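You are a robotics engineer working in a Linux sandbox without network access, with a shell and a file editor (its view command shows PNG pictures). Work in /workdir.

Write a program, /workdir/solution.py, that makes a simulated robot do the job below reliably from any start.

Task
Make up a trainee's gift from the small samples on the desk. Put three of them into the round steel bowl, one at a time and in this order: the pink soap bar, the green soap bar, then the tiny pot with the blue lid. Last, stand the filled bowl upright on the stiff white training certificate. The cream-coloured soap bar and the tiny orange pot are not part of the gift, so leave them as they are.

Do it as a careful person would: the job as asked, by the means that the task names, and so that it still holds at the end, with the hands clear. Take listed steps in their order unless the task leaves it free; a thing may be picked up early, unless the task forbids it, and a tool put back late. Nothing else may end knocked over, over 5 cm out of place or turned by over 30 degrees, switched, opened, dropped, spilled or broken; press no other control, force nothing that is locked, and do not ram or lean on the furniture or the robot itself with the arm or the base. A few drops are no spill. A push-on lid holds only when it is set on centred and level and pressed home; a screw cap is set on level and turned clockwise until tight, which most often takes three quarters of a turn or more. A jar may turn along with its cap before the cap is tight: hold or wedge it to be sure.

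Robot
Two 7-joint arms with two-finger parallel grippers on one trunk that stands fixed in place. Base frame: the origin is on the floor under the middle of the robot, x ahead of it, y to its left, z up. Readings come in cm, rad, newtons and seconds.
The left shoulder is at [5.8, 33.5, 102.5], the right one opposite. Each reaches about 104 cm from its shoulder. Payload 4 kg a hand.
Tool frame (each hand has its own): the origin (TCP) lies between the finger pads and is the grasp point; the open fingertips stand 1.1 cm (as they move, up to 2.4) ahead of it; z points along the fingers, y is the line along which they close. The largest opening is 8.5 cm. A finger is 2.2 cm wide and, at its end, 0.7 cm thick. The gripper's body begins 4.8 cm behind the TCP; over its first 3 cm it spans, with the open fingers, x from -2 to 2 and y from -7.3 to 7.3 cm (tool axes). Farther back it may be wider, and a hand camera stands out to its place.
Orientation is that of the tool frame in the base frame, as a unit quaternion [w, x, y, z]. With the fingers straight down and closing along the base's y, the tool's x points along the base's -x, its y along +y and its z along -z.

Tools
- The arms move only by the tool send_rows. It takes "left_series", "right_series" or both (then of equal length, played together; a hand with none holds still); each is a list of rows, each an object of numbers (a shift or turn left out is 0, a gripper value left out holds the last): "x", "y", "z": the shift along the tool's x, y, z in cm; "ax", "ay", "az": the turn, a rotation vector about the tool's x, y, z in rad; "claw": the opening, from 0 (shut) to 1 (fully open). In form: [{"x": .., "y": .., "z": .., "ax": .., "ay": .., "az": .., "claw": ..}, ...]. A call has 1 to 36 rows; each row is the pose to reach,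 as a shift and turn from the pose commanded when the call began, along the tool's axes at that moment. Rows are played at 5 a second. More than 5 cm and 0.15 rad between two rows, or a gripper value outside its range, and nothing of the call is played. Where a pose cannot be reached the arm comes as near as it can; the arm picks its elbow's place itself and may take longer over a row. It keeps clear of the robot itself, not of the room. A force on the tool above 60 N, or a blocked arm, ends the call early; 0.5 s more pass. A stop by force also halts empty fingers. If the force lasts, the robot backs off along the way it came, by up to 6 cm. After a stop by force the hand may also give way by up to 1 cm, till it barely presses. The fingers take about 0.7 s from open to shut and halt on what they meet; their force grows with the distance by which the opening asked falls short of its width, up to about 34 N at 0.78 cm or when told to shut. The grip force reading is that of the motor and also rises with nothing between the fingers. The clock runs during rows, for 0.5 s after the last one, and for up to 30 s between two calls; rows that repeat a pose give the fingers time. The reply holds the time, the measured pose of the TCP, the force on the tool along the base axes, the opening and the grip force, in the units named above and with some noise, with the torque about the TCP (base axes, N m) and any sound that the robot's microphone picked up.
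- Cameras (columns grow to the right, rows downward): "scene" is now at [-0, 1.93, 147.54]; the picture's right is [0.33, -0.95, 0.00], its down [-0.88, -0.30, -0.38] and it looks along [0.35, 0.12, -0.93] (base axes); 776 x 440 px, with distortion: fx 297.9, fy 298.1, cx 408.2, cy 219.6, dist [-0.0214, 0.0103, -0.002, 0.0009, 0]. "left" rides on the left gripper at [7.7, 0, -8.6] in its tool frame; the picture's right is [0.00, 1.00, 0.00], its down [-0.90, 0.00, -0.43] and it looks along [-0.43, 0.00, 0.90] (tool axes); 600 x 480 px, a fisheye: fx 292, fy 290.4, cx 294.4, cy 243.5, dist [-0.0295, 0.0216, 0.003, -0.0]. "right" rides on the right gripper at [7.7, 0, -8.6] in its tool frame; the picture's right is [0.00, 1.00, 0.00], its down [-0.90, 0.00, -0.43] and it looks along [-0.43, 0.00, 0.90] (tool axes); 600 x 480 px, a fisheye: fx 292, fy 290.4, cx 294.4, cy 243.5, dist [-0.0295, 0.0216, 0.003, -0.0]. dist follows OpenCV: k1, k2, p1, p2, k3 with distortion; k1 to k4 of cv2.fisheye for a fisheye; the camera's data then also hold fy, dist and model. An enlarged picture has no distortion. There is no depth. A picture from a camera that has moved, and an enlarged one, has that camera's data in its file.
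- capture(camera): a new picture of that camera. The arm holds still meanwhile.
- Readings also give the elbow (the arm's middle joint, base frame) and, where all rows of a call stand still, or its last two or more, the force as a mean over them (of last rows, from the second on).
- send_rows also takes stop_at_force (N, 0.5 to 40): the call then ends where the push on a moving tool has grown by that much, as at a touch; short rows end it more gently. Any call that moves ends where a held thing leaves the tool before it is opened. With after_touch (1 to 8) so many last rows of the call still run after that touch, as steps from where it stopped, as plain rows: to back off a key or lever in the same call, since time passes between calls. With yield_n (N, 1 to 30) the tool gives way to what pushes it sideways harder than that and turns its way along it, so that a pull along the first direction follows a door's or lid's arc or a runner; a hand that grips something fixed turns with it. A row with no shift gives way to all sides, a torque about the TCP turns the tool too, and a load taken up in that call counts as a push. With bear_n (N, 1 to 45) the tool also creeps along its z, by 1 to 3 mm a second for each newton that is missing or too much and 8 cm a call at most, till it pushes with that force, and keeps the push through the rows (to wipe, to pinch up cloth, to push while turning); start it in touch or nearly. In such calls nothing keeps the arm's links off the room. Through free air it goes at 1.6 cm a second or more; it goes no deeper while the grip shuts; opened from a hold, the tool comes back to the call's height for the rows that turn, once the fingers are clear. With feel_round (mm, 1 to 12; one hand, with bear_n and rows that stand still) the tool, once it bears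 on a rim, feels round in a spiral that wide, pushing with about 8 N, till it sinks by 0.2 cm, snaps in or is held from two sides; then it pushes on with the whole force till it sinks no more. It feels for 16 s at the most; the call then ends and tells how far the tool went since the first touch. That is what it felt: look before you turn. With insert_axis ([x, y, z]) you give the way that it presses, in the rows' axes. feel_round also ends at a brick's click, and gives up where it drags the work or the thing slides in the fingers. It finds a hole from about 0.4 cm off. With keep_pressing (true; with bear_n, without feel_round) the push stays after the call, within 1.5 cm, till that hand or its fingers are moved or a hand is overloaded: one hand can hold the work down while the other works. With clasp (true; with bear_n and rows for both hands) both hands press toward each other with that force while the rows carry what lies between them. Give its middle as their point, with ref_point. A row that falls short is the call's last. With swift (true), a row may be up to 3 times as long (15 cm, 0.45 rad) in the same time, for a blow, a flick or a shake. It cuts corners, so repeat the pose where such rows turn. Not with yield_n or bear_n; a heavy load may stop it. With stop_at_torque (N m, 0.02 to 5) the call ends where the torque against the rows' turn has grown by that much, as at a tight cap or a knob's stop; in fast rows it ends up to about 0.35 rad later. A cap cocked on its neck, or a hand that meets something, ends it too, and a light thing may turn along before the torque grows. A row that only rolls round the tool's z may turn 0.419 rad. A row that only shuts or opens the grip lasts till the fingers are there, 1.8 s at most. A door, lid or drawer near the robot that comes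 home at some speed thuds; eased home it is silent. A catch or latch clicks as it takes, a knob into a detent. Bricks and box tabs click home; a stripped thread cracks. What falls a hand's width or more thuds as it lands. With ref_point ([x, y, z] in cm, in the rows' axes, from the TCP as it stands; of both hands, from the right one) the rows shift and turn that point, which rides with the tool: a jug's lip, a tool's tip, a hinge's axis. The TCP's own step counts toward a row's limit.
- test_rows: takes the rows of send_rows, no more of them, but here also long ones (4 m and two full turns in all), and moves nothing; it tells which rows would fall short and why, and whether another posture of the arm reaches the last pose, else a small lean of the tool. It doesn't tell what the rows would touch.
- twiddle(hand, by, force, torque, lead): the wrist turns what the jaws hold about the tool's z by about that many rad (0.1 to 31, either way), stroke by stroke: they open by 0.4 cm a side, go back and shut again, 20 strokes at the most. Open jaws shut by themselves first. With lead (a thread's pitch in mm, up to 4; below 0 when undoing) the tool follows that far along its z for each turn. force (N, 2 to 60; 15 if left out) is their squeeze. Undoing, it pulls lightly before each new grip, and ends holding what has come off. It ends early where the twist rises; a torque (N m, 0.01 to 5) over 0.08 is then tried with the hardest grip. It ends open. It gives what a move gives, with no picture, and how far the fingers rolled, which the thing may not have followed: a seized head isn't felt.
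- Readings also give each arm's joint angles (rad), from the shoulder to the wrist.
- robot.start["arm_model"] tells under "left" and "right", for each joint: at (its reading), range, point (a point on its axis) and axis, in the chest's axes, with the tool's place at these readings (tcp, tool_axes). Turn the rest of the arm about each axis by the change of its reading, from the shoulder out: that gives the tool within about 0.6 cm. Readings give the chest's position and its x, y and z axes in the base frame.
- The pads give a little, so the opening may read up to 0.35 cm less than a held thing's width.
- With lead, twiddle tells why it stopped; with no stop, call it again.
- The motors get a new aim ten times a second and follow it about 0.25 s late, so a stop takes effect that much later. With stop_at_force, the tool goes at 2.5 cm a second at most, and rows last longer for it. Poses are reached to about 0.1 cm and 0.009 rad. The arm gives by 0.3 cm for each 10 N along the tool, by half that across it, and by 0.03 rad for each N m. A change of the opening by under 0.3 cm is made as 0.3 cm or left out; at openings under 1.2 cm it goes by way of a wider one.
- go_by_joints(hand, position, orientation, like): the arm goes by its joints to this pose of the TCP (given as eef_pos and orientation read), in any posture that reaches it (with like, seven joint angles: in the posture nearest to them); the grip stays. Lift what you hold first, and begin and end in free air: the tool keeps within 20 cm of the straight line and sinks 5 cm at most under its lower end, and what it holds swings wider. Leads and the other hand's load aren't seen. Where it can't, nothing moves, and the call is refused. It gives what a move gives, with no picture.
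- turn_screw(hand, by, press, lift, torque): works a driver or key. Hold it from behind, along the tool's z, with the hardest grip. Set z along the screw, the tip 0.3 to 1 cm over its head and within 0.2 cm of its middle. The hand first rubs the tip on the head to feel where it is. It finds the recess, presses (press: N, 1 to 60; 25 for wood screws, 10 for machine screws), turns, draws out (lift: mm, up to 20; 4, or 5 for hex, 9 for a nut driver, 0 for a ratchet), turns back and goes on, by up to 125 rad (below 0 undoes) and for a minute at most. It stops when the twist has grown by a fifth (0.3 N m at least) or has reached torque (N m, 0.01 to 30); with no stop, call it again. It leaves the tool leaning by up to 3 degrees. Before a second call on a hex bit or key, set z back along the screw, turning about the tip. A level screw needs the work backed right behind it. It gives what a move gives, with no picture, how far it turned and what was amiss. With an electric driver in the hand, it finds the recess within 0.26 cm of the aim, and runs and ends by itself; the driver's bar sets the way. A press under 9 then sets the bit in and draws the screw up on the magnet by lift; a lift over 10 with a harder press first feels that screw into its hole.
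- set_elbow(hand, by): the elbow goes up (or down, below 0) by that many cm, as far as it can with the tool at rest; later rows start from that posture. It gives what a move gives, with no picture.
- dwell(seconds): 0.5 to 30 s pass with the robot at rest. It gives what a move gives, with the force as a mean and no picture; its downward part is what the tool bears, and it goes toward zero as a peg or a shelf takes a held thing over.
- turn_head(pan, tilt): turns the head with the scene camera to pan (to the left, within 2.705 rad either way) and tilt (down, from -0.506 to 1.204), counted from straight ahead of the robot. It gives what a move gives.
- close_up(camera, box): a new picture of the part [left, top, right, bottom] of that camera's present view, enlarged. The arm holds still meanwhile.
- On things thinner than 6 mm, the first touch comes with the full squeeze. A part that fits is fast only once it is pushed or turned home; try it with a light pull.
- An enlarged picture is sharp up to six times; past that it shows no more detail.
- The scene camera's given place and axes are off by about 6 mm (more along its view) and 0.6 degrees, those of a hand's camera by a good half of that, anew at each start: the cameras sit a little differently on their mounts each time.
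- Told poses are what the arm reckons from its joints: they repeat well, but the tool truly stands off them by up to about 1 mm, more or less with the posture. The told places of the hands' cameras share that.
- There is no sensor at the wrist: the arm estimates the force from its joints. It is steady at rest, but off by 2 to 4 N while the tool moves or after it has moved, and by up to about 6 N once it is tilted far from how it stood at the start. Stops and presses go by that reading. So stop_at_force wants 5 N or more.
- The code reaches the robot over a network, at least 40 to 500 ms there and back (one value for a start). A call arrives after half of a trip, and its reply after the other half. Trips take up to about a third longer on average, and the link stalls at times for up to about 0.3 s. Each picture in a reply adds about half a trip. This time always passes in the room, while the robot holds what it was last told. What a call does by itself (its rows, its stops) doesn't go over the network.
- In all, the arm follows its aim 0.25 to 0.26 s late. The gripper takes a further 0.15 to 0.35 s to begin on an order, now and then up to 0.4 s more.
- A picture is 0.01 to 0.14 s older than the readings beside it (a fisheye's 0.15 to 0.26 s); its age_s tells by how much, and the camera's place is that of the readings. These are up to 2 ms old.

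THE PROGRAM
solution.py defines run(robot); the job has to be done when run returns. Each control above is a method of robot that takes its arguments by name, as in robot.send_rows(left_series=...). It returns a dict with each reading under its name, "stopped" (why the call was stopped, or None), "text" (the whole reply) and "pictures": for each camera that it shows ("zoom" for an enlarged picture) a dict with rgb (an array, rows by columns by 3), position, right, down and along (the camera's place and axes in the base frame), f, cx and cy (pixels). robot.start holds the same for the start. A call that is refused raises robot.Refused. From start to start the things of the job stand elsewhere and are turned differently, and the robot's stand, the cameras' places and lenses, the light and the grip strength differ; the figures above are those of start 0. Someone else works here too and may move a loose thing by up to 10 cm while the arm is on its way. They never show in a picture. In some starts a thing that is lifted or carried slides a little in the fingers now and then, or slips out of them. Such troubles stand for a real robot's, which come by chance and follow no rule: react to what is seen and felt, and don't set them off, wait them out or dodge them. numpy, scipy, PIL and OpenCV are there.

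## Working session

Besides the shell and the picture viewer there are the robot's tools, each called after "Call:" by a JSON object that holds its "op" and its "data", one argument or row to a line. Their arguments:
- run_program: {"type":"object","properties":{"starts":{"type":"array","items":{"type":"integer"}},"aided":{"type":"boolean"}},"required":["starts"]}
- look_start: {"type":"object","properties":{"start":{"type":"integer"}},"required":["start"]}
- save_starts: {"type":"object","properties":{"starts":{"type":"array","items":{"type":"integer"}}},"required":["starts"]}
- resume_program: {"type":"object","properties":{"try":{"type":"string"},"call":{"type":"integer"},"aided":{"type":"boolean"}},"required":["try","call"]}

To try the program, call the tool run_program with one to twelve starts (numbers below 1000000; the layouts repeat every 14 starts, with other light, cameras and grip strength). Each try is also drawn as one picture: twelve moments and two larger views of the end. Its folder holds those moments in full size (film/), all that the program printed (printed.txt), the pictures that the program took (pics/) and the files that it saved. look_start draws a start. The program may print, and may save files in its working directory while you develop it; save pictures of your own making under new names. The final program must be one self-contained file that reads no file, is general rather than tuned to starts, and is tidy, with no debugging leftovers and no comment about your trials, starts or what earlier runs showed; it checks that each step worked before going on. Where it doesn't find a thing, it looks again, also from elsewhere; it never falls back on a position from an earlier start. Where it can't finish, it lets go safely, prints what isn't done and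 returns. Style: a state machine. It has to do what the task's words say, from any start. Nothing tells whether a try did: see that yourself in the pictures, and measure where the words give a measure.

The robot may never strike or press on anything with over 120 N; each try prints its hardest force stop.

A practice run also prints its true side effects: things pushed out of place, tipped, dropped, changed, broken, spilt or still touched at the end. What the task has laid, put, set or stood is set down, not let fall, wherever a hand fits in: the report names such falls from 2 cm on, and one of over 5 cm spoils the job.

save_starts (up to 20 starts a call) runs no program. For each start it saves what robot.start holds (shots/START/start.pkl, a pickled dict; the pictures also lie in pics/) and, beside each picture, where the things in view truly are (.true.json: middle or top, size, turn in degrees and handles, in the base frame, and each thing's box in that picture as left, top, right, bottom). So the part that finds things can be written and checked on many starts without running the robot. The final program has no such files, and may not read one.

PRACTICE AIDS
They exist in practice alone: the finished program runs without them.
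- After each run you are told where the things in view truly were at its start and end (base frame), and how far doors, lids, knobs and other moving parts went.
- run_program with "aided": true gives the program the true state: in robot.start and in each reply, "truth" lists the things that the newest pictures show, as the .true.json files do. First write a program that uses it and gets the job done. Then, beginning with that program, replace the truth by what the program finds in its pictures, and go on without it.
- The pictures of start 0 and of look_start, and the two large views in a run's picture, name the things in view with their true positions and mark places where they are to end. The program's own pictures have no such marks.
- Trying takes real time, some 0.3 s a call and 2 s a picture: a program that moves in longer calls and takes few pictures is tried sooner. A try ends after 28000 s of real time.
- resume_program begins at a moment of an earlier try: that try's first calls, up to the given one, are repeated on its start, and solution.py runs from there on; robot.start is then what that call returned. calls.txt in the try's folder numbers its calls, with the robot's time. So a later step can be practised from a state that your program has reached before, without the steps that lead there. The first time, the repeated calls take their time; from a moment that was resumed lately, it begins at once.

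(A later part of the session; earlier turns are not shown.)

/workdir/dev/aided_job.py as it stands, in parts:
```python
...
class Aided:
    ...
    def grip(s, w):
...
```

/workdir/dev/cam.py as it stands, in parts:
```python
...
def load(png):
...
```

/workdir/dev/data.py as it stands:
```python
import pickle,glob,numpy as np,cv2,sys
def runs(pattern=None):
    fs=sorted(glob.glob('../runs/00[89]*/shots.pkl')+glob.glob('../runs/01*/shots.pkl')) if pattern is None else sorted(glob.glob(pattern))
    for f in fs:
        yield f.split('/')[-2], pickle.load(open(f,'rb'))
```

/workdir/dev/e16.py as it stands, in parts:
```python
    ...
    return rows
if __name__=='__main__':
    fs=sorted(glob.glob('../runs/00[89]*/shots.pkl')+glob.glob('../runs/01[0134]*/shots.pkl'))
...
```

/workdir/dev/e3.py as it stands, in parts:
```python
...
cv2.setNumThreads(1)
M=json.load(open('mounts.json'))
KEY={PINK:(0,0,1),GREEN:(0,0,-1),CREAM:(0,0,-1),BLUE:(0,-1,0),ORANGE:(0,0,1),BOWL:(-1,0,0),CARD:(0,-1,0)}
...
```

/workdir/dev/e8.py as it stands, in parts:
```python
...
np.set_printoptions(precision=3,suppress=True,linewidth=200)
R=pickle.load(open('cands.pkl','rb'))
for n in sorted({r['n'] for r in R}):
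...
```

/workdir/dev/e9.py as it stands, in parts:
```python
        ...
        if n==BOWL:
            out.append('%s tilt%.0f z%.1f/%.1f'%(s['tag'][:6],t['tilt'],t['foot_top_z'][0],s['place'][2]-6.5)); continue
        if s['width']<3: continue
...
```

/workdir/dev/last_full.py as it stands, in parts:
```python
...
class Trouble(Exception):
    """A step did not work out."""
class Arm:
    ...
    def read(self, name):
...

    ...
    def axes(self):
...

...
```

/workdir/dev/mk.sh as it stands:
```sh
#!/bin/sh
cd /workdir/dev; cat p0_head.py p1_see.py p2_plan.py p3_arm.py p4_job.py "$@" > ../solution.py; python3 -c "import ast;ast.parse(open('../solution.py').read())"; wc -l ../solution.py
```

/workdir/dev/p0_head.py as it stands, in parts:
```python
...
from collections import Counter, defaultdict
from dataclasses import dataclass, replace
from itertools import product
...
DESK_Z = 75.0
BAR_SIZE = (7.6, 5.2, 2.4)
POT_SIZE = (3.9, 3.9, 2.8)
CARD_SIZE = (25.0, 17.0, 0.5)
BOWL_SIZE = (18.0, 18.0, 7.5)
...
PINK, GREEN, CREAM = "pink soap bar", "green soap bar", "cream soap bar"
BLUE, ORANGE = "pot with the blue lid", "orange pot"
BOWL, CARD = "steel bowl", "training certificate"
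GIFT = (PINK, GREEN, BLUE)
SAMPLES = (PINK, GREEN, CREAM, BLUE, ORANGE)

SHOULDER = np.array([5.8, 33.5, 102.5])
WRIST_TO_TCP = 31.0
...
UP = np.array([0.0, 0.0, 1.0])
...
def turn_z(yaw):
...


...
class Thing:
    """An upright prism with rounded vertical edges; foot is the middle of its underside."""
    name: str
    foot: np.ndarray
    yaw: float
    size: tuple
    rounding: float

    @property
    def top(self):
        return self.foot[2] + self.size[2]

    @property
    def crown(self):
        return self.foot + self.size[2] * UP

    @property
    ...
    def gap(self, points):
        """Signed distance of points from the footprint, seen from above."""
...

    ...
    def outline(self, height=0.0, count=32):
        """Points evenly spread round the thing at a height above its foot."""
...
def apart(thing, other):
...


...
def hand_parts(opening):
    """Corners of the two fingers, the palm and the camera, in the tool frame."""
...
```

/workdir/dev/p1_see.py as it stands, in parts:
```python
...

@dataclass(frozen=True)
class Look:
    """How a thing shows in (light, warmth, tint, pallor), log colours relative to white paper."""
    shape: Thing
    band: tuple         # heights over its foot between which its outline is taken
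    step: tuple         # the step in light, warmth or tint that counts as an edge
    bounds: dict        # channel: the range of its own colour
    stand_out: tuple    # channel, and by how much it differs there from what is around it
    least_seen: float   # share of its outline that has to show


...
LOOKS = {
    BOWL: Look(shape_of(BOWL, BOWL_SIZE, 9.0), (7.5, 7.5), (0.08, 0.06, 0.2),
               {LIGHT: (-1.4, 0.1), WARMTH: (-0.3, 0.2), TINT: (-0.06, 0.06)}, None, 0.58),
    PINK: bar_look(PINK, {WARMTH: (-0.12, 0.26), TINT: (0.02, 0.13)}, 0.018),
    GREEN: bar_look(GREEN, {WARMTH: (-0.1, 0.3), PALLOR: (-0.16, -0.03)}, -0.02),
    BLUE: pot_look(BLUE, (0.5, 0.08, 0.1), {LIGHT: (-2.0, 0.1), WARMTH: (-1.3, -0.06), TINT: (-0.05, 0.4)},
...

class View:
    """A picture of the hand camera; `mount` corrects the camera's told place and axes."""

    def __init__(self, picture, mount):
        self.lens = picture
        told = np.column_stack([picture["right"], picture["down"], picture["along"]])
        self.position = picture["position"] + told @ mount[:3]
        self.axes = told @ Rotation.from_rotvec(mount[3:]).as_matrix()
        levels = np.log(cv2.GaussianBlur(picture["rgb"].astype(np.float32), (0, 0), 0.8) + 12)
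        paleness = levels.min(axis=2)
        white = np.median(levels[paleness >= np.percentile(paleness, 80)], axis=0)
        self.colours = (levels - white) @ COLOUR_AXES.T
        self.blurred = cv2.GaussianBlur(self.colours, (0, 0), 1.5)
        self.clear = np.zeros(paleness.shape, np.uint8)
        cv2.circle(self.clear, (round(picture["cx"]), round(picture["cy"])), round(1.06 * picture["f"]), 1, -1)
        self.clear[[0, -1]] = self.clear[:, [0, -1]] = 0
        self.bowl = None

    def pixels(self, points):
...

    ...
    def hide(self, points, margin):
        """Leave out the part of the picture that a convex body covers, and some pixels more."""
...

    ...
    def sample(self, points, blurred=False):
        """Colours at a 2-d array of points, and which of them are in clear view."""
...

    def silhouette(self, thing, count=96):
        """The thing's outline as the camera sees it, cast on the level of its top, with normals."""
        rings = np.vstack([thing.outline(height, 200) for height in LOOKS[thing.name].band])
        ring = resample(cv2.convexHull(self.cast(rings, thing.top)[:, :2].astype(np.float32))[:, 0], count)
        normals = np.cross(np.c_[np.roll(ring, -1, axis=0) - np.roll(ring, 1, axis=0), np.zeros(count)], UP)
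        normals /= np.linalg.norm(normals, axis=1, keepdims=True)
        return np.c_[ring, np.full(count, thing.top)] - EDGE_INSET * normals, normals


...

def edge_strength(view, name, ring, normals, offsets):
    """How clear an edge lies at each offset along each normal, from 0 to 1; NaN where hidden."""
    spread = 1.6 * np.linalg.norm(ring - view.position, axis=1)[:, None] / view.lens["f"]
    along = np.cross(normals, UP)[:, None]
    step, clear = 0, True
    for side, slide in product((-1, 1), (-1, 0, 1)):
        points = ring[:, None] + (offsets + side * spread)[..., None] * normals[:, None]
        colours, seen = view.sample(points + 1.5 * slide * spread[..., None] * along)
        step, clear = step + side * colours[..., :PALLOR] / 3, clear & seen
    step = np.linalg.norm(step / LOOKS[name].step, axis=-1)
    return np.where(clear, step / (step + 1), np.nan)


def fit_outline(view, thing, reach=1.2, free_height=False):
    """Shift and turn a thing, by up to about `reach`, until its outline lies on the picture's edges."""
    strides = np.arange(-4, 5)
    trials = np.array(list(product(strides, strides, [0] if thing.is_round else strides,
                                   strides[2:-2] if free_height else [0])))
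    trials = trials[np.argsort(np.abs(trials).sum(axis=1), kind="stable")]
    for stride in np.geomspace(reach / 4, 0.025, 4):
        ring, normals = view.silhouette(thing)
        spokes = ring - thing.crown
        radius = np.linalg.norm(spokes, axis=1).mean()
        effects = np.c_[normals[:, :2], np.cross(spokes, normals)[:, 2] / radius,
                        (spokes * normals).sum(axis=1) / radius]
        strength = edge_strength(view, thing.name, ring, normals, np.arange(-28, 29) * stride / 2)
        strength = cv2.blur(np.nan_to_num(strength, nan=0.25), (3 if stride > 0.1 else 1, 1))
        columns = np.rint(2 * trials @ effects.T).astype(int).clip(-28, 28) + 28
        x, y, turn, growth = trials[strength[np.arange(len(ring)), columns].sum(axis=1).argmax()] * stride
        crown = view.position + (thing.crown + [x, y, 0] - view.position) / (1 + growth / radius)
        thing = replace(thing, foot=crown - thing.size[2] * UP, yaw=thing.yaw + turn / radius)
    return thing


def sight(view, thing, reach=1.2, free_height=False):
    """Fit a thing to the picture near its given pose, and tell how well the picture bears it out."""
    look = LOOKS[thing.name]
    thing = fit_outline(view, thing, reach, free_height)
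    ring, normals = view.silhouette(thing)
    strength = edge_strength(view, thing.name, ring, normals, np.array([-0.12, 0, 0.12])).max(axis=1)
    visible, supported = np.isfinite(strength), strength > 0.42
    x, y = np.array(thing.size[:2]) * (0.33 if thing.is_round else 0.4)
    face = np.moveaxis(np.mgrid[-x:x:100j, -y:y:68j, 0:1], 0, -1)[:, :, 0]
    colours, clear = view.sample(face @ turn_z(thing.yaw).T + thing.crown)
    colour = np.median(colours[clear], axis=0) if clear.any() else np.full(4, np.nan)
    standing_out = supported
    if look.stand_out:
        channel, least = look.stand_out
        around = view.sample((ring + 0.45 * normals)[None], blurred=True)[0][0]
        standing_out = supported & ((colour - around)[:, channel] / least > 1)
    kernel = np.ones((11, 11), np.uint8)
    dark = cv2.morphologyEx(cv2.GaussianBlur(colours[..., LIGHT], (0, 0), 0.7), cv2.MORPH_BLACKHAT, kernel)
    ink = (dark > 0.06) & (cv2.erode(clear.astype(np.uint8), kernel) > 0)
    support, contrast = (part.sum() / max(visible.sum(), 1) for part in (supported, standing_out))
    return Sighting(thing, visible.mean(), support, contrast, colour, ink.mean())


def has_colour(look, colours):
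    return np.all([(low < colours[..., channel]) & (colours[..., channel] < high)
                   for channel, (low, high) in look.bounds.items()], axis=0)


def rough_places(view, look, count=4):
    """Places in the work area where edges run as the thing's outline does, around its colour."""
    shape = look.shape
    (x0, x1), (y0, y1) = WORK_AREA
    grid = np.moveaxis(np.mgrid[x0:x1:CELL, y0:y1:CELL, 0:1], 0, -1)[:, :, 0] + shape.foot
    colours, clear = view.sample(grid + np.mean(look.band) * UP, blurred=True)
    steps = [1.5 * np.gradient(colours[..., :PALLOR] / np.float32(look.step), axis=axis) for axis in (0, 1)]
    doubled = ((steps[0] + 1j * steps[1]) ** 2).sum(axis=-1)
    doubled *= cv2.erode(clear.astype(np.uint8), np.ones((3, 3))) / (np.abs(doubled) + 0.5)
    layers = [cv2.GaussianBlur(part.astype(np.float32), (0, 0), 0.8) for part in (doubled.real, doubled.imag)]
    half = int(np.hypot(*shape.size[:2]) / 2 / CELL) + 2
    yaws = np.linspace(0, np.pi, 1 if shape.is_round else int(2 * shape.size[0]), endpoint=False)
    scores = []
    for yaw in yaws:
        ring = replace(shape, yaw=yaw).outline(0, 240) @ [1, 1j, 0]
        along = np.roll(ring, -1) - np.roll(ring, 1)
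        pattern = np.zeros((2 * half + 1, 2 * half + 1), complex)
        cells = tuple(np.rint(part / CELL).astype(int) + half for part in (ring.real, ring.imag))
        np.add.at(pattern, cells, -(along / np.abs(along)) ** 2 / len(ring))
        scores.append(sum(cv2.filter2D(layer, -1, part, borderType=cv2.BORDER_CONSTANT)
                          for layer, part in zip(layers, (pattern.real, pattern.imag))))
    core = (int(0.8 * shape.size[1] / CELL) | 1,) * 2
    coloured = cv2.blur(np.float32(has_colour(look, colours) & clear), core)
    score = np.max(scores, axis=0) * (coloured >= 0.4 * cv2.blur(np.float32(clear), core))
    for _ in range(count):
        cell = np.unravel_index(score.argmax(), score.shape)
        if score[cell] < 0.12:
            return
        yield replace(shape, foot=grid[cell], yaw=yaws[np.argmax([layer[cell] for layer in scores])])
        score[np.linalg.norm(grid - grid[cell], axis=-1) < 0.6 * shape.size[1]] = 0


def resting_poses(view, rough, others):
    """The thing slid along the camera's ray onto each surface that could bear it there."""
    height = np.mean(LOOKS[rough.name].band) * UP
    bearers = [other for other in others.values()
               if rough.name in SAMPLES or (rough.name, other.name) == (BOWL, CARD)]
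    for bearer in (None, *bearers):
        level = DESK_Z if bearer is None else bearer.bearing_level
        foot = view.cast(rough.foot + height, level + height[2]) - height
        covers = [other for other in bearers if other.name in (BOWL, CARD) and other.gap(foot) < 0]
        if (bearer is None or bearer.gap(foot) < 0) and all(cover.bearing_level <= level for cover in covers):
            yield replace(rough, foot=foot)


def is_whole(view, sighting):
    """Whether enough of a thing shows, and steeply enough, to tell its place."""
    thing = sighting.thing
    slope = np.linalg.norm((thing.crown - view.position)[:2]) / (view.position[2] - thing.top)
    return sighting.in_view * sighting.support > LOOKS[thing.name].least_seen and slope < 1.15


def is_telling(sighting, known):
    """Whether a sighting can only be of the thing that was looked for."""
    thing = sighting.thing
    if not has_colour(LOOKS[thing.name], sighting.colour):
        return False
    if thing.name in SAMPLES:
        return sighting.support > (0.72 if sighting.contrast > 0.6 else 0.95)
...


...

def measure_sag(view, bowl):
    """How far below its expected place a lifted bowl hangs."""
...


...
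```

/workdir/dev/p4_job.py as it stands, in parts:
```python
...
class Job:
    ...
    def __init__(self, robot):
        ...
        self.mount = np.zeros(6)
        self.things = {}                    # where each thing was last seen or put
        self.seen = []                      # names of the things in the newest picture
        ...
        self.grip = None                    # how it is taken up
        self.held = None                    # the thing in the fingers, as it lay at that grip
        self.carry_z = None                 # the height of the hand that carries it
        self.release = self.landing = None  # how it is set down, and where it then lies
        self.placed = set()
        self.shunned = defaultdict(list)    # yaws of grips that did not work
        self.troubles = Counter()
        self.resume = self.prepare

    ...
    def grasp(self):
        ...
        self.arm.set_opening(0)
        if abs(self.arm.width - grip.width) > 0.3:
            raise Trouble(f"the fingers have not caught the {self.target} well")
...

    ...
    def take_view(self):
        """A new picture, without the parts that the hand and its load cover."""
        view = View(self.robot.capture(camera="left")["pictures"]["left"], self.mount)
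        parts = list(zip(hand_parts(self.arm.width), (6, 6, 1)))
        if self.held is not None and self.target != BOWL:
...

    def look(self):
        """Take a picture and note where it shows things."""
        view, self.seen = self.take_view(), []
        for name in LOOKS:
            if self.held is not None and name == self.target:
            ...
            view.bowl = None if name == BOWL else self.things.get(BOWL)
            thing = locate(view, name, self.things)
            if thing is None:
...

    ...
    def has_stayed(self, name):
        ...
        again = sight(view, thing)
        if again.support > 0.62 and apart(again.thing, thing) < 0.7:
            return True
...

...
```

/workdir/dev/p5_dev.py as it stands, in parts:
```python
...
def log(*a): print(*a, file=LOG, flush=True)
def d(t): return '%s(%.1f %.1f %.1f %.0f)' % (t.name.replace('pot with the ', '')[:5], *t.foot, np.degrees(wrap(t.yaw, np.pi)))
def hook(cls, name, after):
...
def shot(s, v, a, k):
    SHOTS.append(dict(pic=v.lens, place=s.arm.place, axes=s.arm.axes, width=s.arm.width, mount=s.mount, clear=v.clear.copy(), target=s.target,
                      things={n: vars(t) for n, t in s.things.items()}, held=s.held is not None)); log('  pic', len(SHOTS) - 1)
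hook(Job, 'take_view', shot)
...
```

View /workdir/tmp_odd.png

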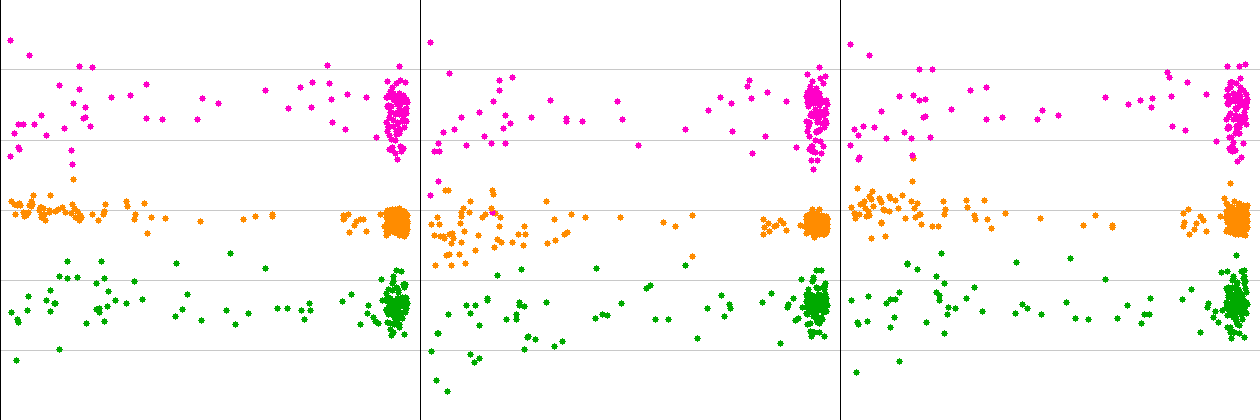

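```bash
cd /workdir/dev; mkdir -p v2; cp p?_*.py v2/; python3 - <<'EOF'
s=open('p0_head.py').read()
s=s.replace('''GIFT = (PINK, GREEN, BLUE)
SAMPLES = (PINK, GREEN, CREAM, BLUE, ORANGE)
''','''GIFT = (PINK, GREEN, BLUE)
BARS = (PINK, GREEN, CREAM)
SAMPLES = (*BARS, BLUE, ORANGE)
''')
s=s.replace('''    name: str
    foot: np.ndarray
    yaw: float
    size: tuple
    rounding: float
''','''    name: str
    size: tuple
    rounding: float
    look: "Look"
    foot: np.ndarray = field(default_factory=lambda: DESK_Z * UP)
    yaw: float = 0.0
''')
s=s.replace("from dataclasses import dataclass, replace","from dataclasses import dataclass, field, replace")
open('p0_head.py','w').write(s)

s=open('p1_see.py').read()
a=s.index('@dataclass(frozen=True)\nclass Look'); b=s.index('class View')
s=s[:a]+'''# Colours are logarithmic and relative to white paper. Pallor runs from green over cream to pink.
LIGHT, WARMTH, TINT, PALLOR = range(4)
COLOUR_AXES = np.array([[0.33, 0.34, 0.33], [0.5, 0.5, -1.0], [0.75, -1.25, 0.5], [0.84, -1.16, 0.32]], np.float32)
CLIPPED_LEVEL = 251
WORK_AREA = ((12.0, 92.0), (-36.0, 68.0))
CELL = 0.4
EDGE_INSET = 0.08


@dataclass(frozen=True)
class Look:
    """How a thing shows in a picture."""
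    band: tuple                 # heights over its foot between which its outline is taken
    step: tuple                 # the step in light, warmth or tint that counts as an edge
    bounds: dict                # channel: the range of its own colour
    least_seen: float = 0.65    # share of its outline that has to show

    def matches(self, colours):
        return np.all([(low < colours[..., channel]) & (colours[..., channel] < high)
                       for channel, (low, high) in self.bounds.items()], axis=0)


def bar(name, pallor, size=BAR_SIZE):
    bounds = {LIGHT: (-0.55, 0.3), WARMTH: (0.01 if name == CREAM else -0.1, 0.3), PALLOR: pallor}
    return Thing(name, size, 0.7, Look((0.3, size[2] - 0.3), (0.15, 0.06, 0.025), bounds))


PINK_PALLOR, GREEN_PALLOR = (0.028, 0.17), (-0.17, -0.028)
GREY = {LIGHT: (-1.4, 0.3), WARMTH: (-0.3, 0.2), TINT: (-0.06, 0.06)}
WHITE = {LIGHT: (-0.8, 0.3), WARMTH: (-0.3, 0.09), TINT: (-0.04, 0.04)}
BLUISH = {LIGHT: (-2.0, 0.1), WARMTH: (-1.3, -0.06), TINT: (-0.05, 0.4)}
REDDISH = {LIGHT: (-0.9, 0.0), WARMTH: (0.12, 1.0), TINT: (0.05, 0.3)}
MODELS = {thing.name: thing for thing in (
    Thing(BOWL, BOWL_SIZE, 9.0, Look((7.5, 7.5), (0.08, 0.06, 0.2), GREY, 0.58)),
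    bar(PINK, PINK_PALLOR),
    bar(GREEN, GREEN_PALLOR),
    Thing(BLUE, POT_SIZE, 1.95, Look((1.8, 2.8), (0.5, 0.08, 0.1), BLUISH)),
    bar(CREAM, (GREEN_PALLOR[1], PINK_PALLOR[0])),
    Thing(ORANGE, POT_SIZE, 1.95, Look((1.8, 2.8), (0.5, 0.15, 0.05), REDDISH)),
    Thing(CARD, CARD_SIZE, 0.1, Look((0.5, 0.5), (0.05, 0.04, 0.2), WHITE, 0.33)),
)}
# After a fall, a bar may also stand on its edge, and the pot may lie on its side or on its lid.
TOPPLED = {
    PINK: [bar(PINK, PINK_PALLOR, (7.6, 2.4, 5.2))],
    GREEN: [bar(GREEN, GREEN_PALLOR, (7.6, 2.4, 5.2))],
    BLUE: [Thing(BLUE, (3.9, 2.8, 3.9), 0.3, Look((1.95, 1.95), (0.06, 0.05, 0.2), BLUISH)),
           Thing(BLUE, POT_SIZE, 1.95, Look((0.0, 2.8), (0.06, 0.05, 0.2), WHITE))],
}


def log_levels(picture):
    """A picture's logarithmic red, green and blue, and where it is too bright to show its colour."""
    rgb = cv2.GaussianBlur(picture["rgb"].astype(np.float32), (0, 0), 0.8)
    return np.log(rgb + 12), cv2.dilate(rgb.max(axis=2), np.ones((3, 3))) > CLIPPED_LEVEL


def colour_cast(picture):
    """The colour of the palest parts of a picture that are not clipped."""
    levels, clipped = log_levels(picture)
    levels = levels[~clipped]
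    paleness = levels.min(axis=1)
    white = np.median(levels[paleness >= np.percentile(paleness, 97)], axis=0)
    return white - white.min()


'''+s[b:]
s=s.replace('''    """A picture of the hand camera; `mount` corrects the camera's told place and axes."""

    def __init__(self, picture, mount):''','''    """A picture of the hand camera; `mount` corrects its told place and axes, `cast` its colours."""

    def __init__(self, picture, mount, cast):''')
s=s.replace('''        levels = np.log(cv2.GaussianBlur(picture["rgb"].astype(np.float32), (0, 0), 0.8) + 12)
        paleness = levels.min(axis=2)
        white = np.median(levels[paleness >= np.percentile(paleness, 80)], axis=0)
        self.colours = (levels - white) @ COLOUR_AXES.T
        self.blurred = cv2.GaussianBlur(self.colours, (0, 0), 1.5)
        self.clear = np.zeros(paleness.shape, np.uint8)
''','''        levels, clipped = log_levels(picture)
        white = np.float32(np.percentile(levels.min(axis=2), 90) + cast)
        self.colours = (levels - white) @ COLOUR_AXES.T
        self.blurred = cv2.GaussianBlur(self.colours, (0, 0), 1.5)
        self.clipped = clipped.astype(np.uint8)
        self.clear = np.zeros_like(self.clipped)
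''')
s=s.replace('''    def silhouette(self''','''    def is_clipped(self, points):
        return cv2.remap(self.clipped, self.pixels(points), None, cv2.INTER_NEAREST) > 0

    def silhouette(self''')
s=s.replace("for height in LOOKS[thing.name].band]","for height in thing.look.band]")
s=s.replace("def edge_strength(view, name, ring","def edge_strength(view, look, ring").replace("step / LOOKS[name].step","step / look.step")
s=s.replace("edge_strength(view, thing.name,","edge_strength(view, thing.look,")
a=s.index('@dataclass(frozen=True)\nclass Sighting'); b=s.index('def edge_strength')
s=s[:a]+'''@dataclass(frozen=True)
class Sighting:
    thing: Thing
    in_view: float      # share of its outline that is in clear view
    support: float      # share of that which shows as an edge
    contrast: float     # share of that beyond which lies another colour
    colour: np.ndarray  # plain white if all of it is clipped


'''+s[b:]
a=s.index('def sight(view'); b=s.index('def rough_places')
s=s[:a]+'''def sight(view, thing, reach=1.2, free_height=False):
    """Fit a thing to the picture near its given pose, and tell how well the picture bears it out."""
    thing = fit_outline(view, thing, reach, free_height)
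    ring, normals = view.silhouette(thing)
    strength = edge_strength(view, thing.look, ring, normals, np.array([-0.12, 0, 0.12])).max(axis=1)
    visible = np.isfinite(strength)
    middle = ring.mean(axis=0)
    inside = middle + np.sqrt(np.linspace(0, 1, 30))[:, None, None] * (ring - 0.3 * normals - middle)
    colours, clear = view.sample(inside)
    colours = colours[clear & ~view.is_clipped(inside)]
    colour = colours.mean(axis=0) if len(colours) > 100 else np.zeros(4)
    outside = (ring + 1.2 * normals)[None]
    around = view.sample(outside, blurred=True)[0][0] * ~view.is_clipped(outside).T
    difference = np.linalg.norm((colour - around)[:, WARMTH:PALLOR] / thing.look.step[WARMTH:], axis=1)
    support, contrast = ((part & visible).sum() / max(visible.sum(), 1) for part in (strength > 0.42, difference > 0.8))
    return Sighting(thing, visible.mean(), support, contrast, colour)


def printed_share(view, thing):
    """The share of a thing's top that bears fine print."""
    x, y = 0.4 * np.array(thing.size[:2])
    face = np.moveaxis(np.mgrid[-x:x:100j, -y:y:68j, 0:1], 0, -1)[:, :, 0]
    colours, clear = view.sample(face @ turn_z(thing.yaw).T + thing.crown)
    kernel = np.ones((11, 11), np.uint8)
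    dark = cv2.morphologyEx(cv2.GaussianBlur(colours[..., LIGHT], (0, 0), 0.7), cv2.MORPH_BLACKHAT, kernel)
    return ((dark > 0.06) & (cv2.erode(clear.astype(np.uint8), kernel) > 0)).mean()


'''+s[b:]
s=s.replace('''def rough_places(view, look, count=4):''','''def rough_places(view, shape, count=5):''')
s=s.replace('''    shape = look.shape
''','''    look = shape.look
''')
s=s.replace('''    colours, clear = view.sample(grid + np.mean(look.band) * UP, blurred=True)
''','''    raised = grid + np.mean(look.band) * UP
    colours, clear = view.sample(raised, blurred=True)
''')
s=s.replace("np.float32(has_colour(look, colours) & clear)","np.float32((look.matches(colours) | view.is_clipped(raised)) & clear)").replace("coloured >= 0.4 *","coloured >= 0.25 *")
s=s.replace("1 if shape.is_round else int(2 * shape.size[0])","1 if shape.is_round else max(int(2 * shape.size[0]), 12)")
s=s.replace("np.mean(LOOKS[rough.name].band)","np.mean(rough.look.band)").replace("LOOKS[thing.name].least_seen","thing.look.least_seen")
a=s.index('def is_telling'); b=s.index('def measure_sag')
s=s[:a]+'''def is_telling(view, sighting, known):
    """Whether a sighting can only be of the thing that was looked for."""
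    thing = sighting.thing
    if not thing.look.matches(sighting.colour):
        return False
    if thing.name in SAMPLES:
        return sighting.support > (0.8 if sighting.contrast > 0.65 else 0.95)
    if sighting.support < 0.88:
        return False
    if thing.name == BOWL or (BOWL in known and known[BOWL].gap(thing.foot) < 3):
        return True
    return printed_share(view, thing) > 0.004


def is_another_bar(sighting):
    name = sighting.thing.name
    return name in BARS and any(MODELS[other].look.matches(sighting.colour) for other in BARS if other != name)


def locate(view, shapes, known):
    """Where the picture shows a thing in one of its shapes, or None.

    It is tried where it was last seen, then anywhere.
    """
    name, sightings = shapes[0].name, []
    again = sight(view, known[name]) if name in known else None
    if again is not None and again.support > 0.75 and not is_another_bar(again):
        if again.support > 0.93 and again.in_view > 0.4:
            return again.thing if is_whole(view, again) else None
        sightings.append(again)
    others = {other: thing for other, thing in known.items() if other != name}
    for shape in shapes:
        for rough in rough_places(view, shape):
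            trials = [sight(view, thing) for thing in resting_poses(view, rough, others)]
            sightings += [sighting for sighting in trials if is_telling(view, sighting, known)]
    sightings = [sighting for sighting in sightings if is_whole(view, sighting)]
    return max(sightings, key=lambda sighting: sighting.sharpness).thing if sightings else None


'''+s[b:]
s=s.replace('''    contrast: float     # share of that beyond''','''    sharpness: float    # the mean strength of the edge there
    contrast: float     # share of that beyond''')
s=s.replace("    return Sighting(thing, visible.mean(), support, contrast, colour)","    return Sighting(thing, visible.mean(), support, strength[visible].sum() / max(visible.sum(), 1), contrast, colour)")
open('p1_see.py','w').write(s)

s=open('p4_job.py').read()
s=s.replace('''        view = View(self.robot.capture(camera="left")["pictures"]["left"], self.mount)
''','''        picture = self.robot.capture(camera="left")["pictures"]["left"]
        self.casts.append(colour_cast(picture))
        view = View(picture, self.mount, np.median(self.casts, axis=0))
''')
s=s.replace('''        self.things = {}                    #''','''        self.casts = []                     # the colour cast of each picture
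        self.things = {}                    #''')
s=s.replace('''        self.placed = set()
''','''        self.placed = set()
        self.fallen = set()
''')
s=s.replace("for name in LOOKS:","for name, model in MODELS.items():")
s=s.replace("thing = locate(view, name, self.things)","toppled = TOPPLED.get(name, []) if name in self.fallen else []\n            thing = locate(view, [model, *toppled], self.things)")
s=s.replace('''            self.held = None
            raise Trouble(f"the {self.target} has slipped''','''            self.held = None
            self.fallen.add(self.target)
            raise Trouble(f"the {self.target} has slipped''')
s=s.replace("if abs(self.arm.width - grip.width) > 0.3:","if not -0.3 < self.arm.width - grip.width < 0.3 + 1.5 * abs(grip.attitude[1]):")
s=s.replace("if again.support > 0.62 and apart(again.thing, thing) < 0.7:","if again.support > 0.65 and apart(again.thing, thing) < 0.7 and not is_another_bar(again):")
open('p4_job.py','w').write(s)
s=open('p5_dev.py').read()
s=s.replace("things={n: vars(t) for n, t in s.things.items()}","things={n: dict(foot=t.foot, yaw=t.yaw, size=t.size) for n, t in s.things.items()}")
s=s.replace("return '%s(%.1f %.1f %.1f %.0f)' % (t.name.replace('pot with the ', '')[:5],","return '%s(%.1f %.1f %.1f %.0f)' % (t.name.replace('pot with the ', '')[:5] + ('' if t.look is MODELS[t.name].look else '*%.1f' % t.size[2]),")
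open('p5_dev.py','w').write(s)
EOF
cat > e1.py <<'EOF'
from data import *
import time,json
np.set_printoptions(precision=2,suppress=True,linewidth=200)
exec(open('p0_head.py').read()+open('p1_see.py').read())
cv2.setNumThreads(1)
M=json.load(open('mounts.json'))
def true_thing(n,t): return replace(MODELS[n],foot=np.array([*t['centre'][:2],t['foot_top_z'][0]]),yaw=np.radians(t['yaw']))
def draw(v,t,im,c):
    for p in v.pixels(v.silhouette(t)[0]): cv2.circle(im,(int(round(p[0])),int(round(p[1]))),1,c,-1)
def ds(r): return 'view%.2f sup%.2f sh%.2f con%.2f %s at %s h%.1f'%(r.in_view,r.support,r.sharpness,r.contrast,np.array2string(r.colour,precision=3),r.thing.foot.round(1),r.thing.size[2])
def frames(f):
    """(run, index, view, things, shot) for each hand picture of a run, aided or not"""
    name,S=next(runs(f)); casts=[]
    for i,s in enumerate(S):
        if s['pic']['model']!='fisheye': continue
        casts.append(colour_cast(s['pic'])); cast=np.median(casts,0)
        if 'truth' in s:
            v=View(s['pic'],np.array(M[name]),cast); K={n:true_thing(n,t) for n,t in s['truth'].items()}
            for part,m in zip(hand_parts(s['width']),(6,6,1)): v.hide(part@s['axes'].T+s['place'],m)
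            if PINK in K and K[PINK].foot[2]>75.6 and K[GREEN].foot[2]>75.6 and s['held'] in (None,BOWL):
                a=[v.sample(K[n].crown[None,None],True)[0][0,0,2] for n in(PINK,GREEN)]
                if a[0]<a[1]-0.06: K[PINK],K[GREEN]=replace(K[PINK],foot=K[GREEN].foot,yaw=K[GREEN].yaw),replace(K[GREEN],foot=K[PINK].foot,yaw=K[PINK].yaw)
            if s['held'] and s['held']!=BOWL and s['width']>3:
                h=K[s['held']]; v.hide(np.vstack([h.outline(-0.5),h.outline(h.size[2]+0.5)]),9)
            s['heldname']=s['held']
        else:
            v=View(s['pic'],S[max(i,3)]['mount'],cast); v.clear=s['clear'].copy()
            nxt=S[min(max(i+1,5),len(S)-1)]['things']
            K={n:replace(MODELS[n],foot=t['foot'],yaw=t['yaw']) for n,t in nxt.items()}; s['heldname']=s['target'] if s['held'] else None
        v.bowl=K.get(BOWL); yield name,i,v,K,s
def frame(run,i): return next(x for x in frames('../runs/%s/shots.pkl'%run) if x[1]==i)[2:]
EOF
cat > e6.py <<'EOF'
# global search (nothing known but bowl and card) on every picture
from e1 import *
from multiprocessing import Pool
def one(f):
    rows=[]
    for name,i,v,K,s in frames(f):
        if s['heldname'] or s['place'][2]<85: continue
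        for n in sys.argv[1:] and [m for m in MODELS if any(a in m for a in sys.argv[1:])] or MODELS:
            v.bowl=None if n==BOWL else K.get(BOWL)
            t0=time.time(); f=locate(v,[MODELS[n]],{m:K[m] for m in (BOWL,CARD) if m!=n and m in K}); dt=time.time()-t0
            ref=sight(v,K[n]) if n in K else None
            rows.append(dict(run=name,i=i,n=n,err=f and (apart(f,K[n]) if n in K else 99),found=f and ds(sight(v,f,.2)),ref=ref and ds(ref),whole=ref and is_whole(v,replace(ref,support=1.)) and ref.support>.6,sup=ref and ref.support,col=ref and ref.colour,dt=dt))
    return rows
if __name__=='__main__':
    fs=sorted(glob.glob('../runs/00[89]*/shots.pkl')+glob.glob('../runs/01[03]*/shots.pkl'))
    with Pool(2) as p: R=sum(p.map(one,fs,1),[])
    pickle.dump(R,open('cands.pkl','wb'))
EOF
cat > e7.py <<'EOF'
import pickle,numpy as np
np.set_printoptions(precision=3,suppress=True,linewidth=200)
R=pickle.load(open('cands.pkl','rb'))
for n in sorted({r['n'] for r in R}):
    Q=[r for r in R if r['n']==n]; ok=[r for r in Q if r['found'] and r['err']<0.7]; W=[r for r in Q if r['whole'] and r['col'].any()]
    miss=[r for r in Q if not r['found'] and r['whole']]
    print('==',n,'ok',len(ok),'miss',len(miss),'err',np.percentile([r['err'] for r in ok],[50,95]),'dt %.2f'%np.mean([r['dt'] for r in Q]),*[c+str(np.percentile([r['col'][k] for r in W],[0,100])) for k,c in enumerate('LWTP')])
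    for r in Q:
        if r['found'] and r['err']>=0.7: print('  WRONG',r['run'][2:],r['i'],'err %.1f'%r['err'],r['found'])
    for r in miss[:0 if 'cert' in n else 7]: print('  miss',r['run'][2:],r['i'],r['ref'])
EOF
export OMP_NUM_THREADS=1 OPENBLAS_NUM_THREADS=1; time python3 e6.py; python3 e7.py | cut -c1-170 | head -70
```

```text
== cream soap bar ok 101 miss 6 err [0.037 0.11 ] dt 0.23 L[-0.408 -0.007] W[0.092 0.201] T[-0.042 -0.015] P[-0.019  0.018]
  WRONG 9_start0 18 err 54.0 view0.76 sup0.90 sh0.51 con0.74 [-0.323  0.019  0.009  0.013] at [35.4 -5.4 75.5] h2.4
  WRONG 0_start9 29 err 41.2 view0.76 sup0.92 sh0.56 con0.89 [-0.465  0.013 -0.011 -0.009] at [40.7  8.8 75.5] h2.4
  miss 3_start16 0 view1.00 sup1.00 sh0.67 con0.00 [0. 0. 0. 0.] at [57.1 48.8 75. ] h2.4
  miss 3_start16 11 view1.00 sup1.00 sh0.70 con0.00 [0. 0. 0. 0.] at [57.  48.9 75. ] h2.4
  miss 3_start16 17 view1.00 sup1.00 sh0.68 con0.00 [0. 0. 0. 0.] at [57.1 48.9 75. ] h2.4
  miss 3_start17 6 view1.00 sup1.00 sh0.70 con0.00 [0. 0. 0. 0.] at [61.9 49.1 75. ] h2.4
  miss 3_start17 24 view1.00 sup1.00 sh0.66 con0.00 [0. 0. 0. 0.] at [61.9 49.  75. ] h2.4
  miss 3_start17 29 view1.00 sup1.00 sh0.69 con0.00 [0. 0. 0. 0.] at [61.9 49.1 75. ] h2.4
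== green soap bar ok 135 miss 6 err [0.075 0.205] dt 0.23 L[-0.721  0.011] W[0.056 0.226] T[-0.115 -0.057] P[-0.092 -0.03 ]
  WRONG 3_start15 17 err 2.1 view0.74 sup0.94 sh0.80 con1.00 [-0.42   0.104 -0.061 -0.042] at [60.7 23.7 75.8] h2.4
  WRONG 3_start17 18 err 2.4 view1.00 sup1.00 sh0.69 con1.00 [-0.056  0.111 -0.115 -0.095] at [62.5 32.  75.8] h2.4
  WRONG 3_start17 22 err 2.4 view1.00 sup1.00 sh0.69 con1.00 [-0.022  0.099 -0.086 -0.069] at [62.7 32.1 75.8] h2.4
  WRONG 3_start17 23 err 2.5 view0.95 sup0.88 sh0.74 con0.99 [-0.358  0.153 -0.082 -0.055] at [63.2 32.4 75.8] h2.4
  WRONG 3_start17 24 err 2.8 view1.00 sup0.92 sh0.66 con1.00 [-0.025  0.092 -0.082 -0.065] at [62.9 30.6 75.8] h2.4
  WRONG 3_start17 27 err 2.4 view1.00 sup0.99 sh0.68 con1.00 [-0.019  0.095 -0.084 -0.067] at [58.5 27.4 75.8] h2.4
  WRONG 3_start17 28 err 2.8 view0.88 sup0.92 sh0.76 con1.00 [-0.28   0.146 -0.111 -0.085] at [59.6 28.3 75.8] h2.4
  WRONG 3_start17 29 err 2.9 view1.00 sup0.96 sh0.69 con1.00 [-0.072  0.109 -0.113 -0.093] at [57.7 25.9 75.8] h2.4
  WRONG 3_start17 32 err 2.4 view1.00 sup1.00 sh0.70 con1.00 [-0.044  0.098 -0.089 -0.071] at [40.5 16.5 76.4] h2.4
  WRONG 3_start17 33 err 2.4 view1.00 sup1.00 sh0.74 con1.00 [-0.058  0.1   -0.09  -0.072] at [40.4 16.5 76.4] h2.4
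  miss 8_start1 1 view1.00 sup1.00 sh0.71 con0.00 [0. 0. 0. 0.] at [73.   3.9 75. ] h2.4
  miss 8_start1 5 view1.00 sup1.00 sh0.71 con0.00 [0. 0. 0. 0.] at [73.   3.9 75. ] h2.4
  miss 3_start15 8 view0.66 sup1.00 sh0.70 con1.00 [-0.165  0.1   -0.077 -0.059] at [73.2  4.  75. ] h2.4
  miss 3_start15 9 view1.00 sup1.00 sh0.69 con0.08 [0. 0. 0. 0.] at [73.2  3.9 75. ] h2.4
  miss 3_start16 0 view1.00 sup1.00 sh0.64 con0.00 [0. 0. 0. 0.] at [68.1  9.  75. ] h2.4
  miss 3_start16 16 view0.69 sup1.00 sh0.81 con1.00 [-0.721  0.226 -0.089 -0.048] at [51.5 25.3 75.8] h2.4
== orange pot ok 53 miss 6 err [0.053 0.353] dt 0.09 L[-0.64  -0.139] W[0.157 0.592] T[0.021 0.137] P[0.082 0.221]
  WRONG 3_start17 0 err 1.1 view1.00 sup1.00 sh0.76 con1.00 [-0.394  0.515  0.117  0.21 ] at [75.9 31.1 75. ] h2.8
  WRONG 3_start17 1 err 1.0 view1.00 sup1.00 sh0.76 con1.00 [-0.62   0.494  0.114  0.203] at [76. 31. 75.] h2.8
  WRONG 3_start17 2 err 1.2 view1.00 sup1.00 sh0.75 con1.00 [-0.343  0.452  0.128  0.209] at [75.9 31.1 75. ] h2.8
  miss 9_start5 9 view1.00 sup1.00 sh0.74 con0.00 [0. 0. 0. 0.] at [76.1 31.  75. ] h2.8
  miss 0_start11 15 view0.76 sup1.00 sh0.69 con0.00 [0. 0. 0. 0.] at [75.9 31.  75. ] h2.8
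  miss 3_start14 17 view1.00 sup1.00 sh0.68 con0.00 [0. 0. 0. 0.] at [70.8 26.  75. ] h2.8
  miss 3_start15 18 view1.00 sup1.00 sh0.66 con0.00 [0. 0. 0. 0.] at [76.2 26.  75. ] h2.8
  miss 3_start16 0 view1.00 sup1.00 sh0.76 con1.00 [-0.341  0.335  0.021  0.082] at [70.9 30.9 75. ] h2.8
  miss 3_start16 12 view1.00 sup1.00 sh0.77 con1.00 [-0.331  0.311  0.039  0.095] at [71.2 30.9 75. ] h2.8
== pink soap bar ok 140 miss 16 err [0.072 0.192] dt 0.23 L[-1.079 -0.035] W[0.032 0.328] T[-0.081  0.085] P[-0.062  0.11 ]
  WRONG 8_start1 9 err 42.8 view1.00 sup0.80 sh0.69 con0.77 [-0.482  0.099  0.072  0.09 ] at [84.8 -5.1 75. ] h2.4
  WRONG 9_start2 5 err 39.7 view1.00 sup0.80 sh0.72 con0.89 [-0.54   0.139  0.088  0.113] at [79.6 -0.6 75. ] h2.4
  WRONG 9_start3 0 err 1.0 view1.00 sup0.85 sh0.56 con1.00 [-0.035  0.12   0.049  0.07 ] at [61.8 -2.6 75. ] h2.4
  WRONG 9_start3 5 err 41.2 view1.00 sup0.80 sh0.69 con0.69 [-0.484  0.187  0.1    0.134] at [85.  -0.5 75. ] h2.4
  WRONG 9_start5 5 err 39.5 view1.00 sup0.80 sh0.71 con0.77 [-0.39   0.098  0.071  0.089] at [84.8 -0.4 75. ] h2.4
  WRONG 9_start7 5 err 41.9 view1.00 sup0.80 sh0.72 con0.79 [-0.501  0.13   0.092  0.116] at [80.  -5.7 75. ] h2.4
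  WRONG 0_start11 6 err 38.4 view1.00 sup0.80 sh0.72 con0.74 [-0.486  0.1    0.067  0.085] at [84.8 -0.2 75. ] h2.4
  WRONG 0_start12 6 err 33.2 view1.00 sup0.82 sh0.72 con0.82 [-0.443  0.12   0.075  0.097] at [79.8 -5.6 75. ] h2.4
  WRONG 0_start8 6 err 40.9 view1.00 sup0.80 sh0.71 con0.79 [-0.482  0.119  0.073  0.095] at [84.7 -0.3 75. ] h2.4
  WRONG 0_start9 16 err 43.3 view1.00 sup0.80 sh0.72 con0.88 [-0.545  0.062  0.064  0.075] at [85.  -5.5 75. ] h2.4
  WRONG 3_start14 1 err 28.7 view1.00 sup0.79 sh0.65 con0.94 [-0.548  0.154  0.108  0.135] at [81.1 13.6 75. ] h2.4
  WRONG 3_start14 8 err 36.8 view1.00 sup0.82 sh0.75 con0.84 [-0.548  0.114  0.096  0.117] at [79.7 -5.5 75. ] h2.4
  WRONG 3_start16 8 err 40.0 view1.00 sup0.80 sh0.75 con0.81 [-0.524  0.153  0.085  0.113] at [80.  -0.6 75. ] h2.4
  WRONG 3_start17 15 err 39.9 view1.00 sup0.81 sh0.71 con0.70 [-0.51   0.117  0.076  0.097] at [84.8 -0.3 75. ] h2.4
  miss 9_start4 1 view1.00 sup0.98 sh0.64 con0.15 [0. 0. 0. 0.] at [53.  -7.5 75. ] h2.4
  miss 3_start15 0 view1.00 sup0.89 sh0.56 con0.00 [0. 0. 0. 0.] at [61.8  1.8 75. ] h2.4
  miss 3_start15 1 view0.76 sup1.00 sh0.61 con1.00 [-0.336  0.085  0.022  0.037] at [61.7  1.9 75. ] h2.4
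  miss 3_start15 4 view1.00 sup0.82 sh0.54 con0.18 [0. 0. 0. 0.] at [61.8  1.8 75. ] h2.4
  miss 3_start16 0 view1.00 sup0.98 sh0.65 con0.00 [0. 0. 0. 0.] at [56.7  6.3 75. ] h2.4
  miss 3_start16 16 view0.66 sup1.00 sh0.83 con1.00 [-1.079  0.328 -0.004  0.055] at [55.5 30.6 75.8] h2.4
  miss 3_start17 6 view0.73 sup0.77 sh0.55 con0.16 [-0.747  0.032  0.007  0.013] at [61.2 21.1 75. ] h2.4
== pot with the blue lid ok 143 miss 0 err [0.055 0.199] dt 0.10 L[-1.137 -0.095] W[-0.648 -0.077] T[0.028 0.18 ] P[-0.058  0.113]
  WRONG 3_start15 17 err 1.8 view0.86 sup0.84 sh0.60 con0.98 [-1.149 -0.197  0.063  0.028] at [63.4 26.2 75.8] h2.8
== steel bowl ok 139 miss 0 err [0.061 0.144] dt 0.09 L[-0.842 -0.295] W[-0.076  0.097] T[-0.027  0.021] P[-0.031  0.033]
== training certificate ok 83 miss 27 err [0.06  0.148] dt 0.40 L[-0.975  0.047] W[-0.054  0.093] T[-0.005  0.016] P[-0.014  0.032]
real	3m20.914s
user	6m4.298s
sys	0m0.601s
```

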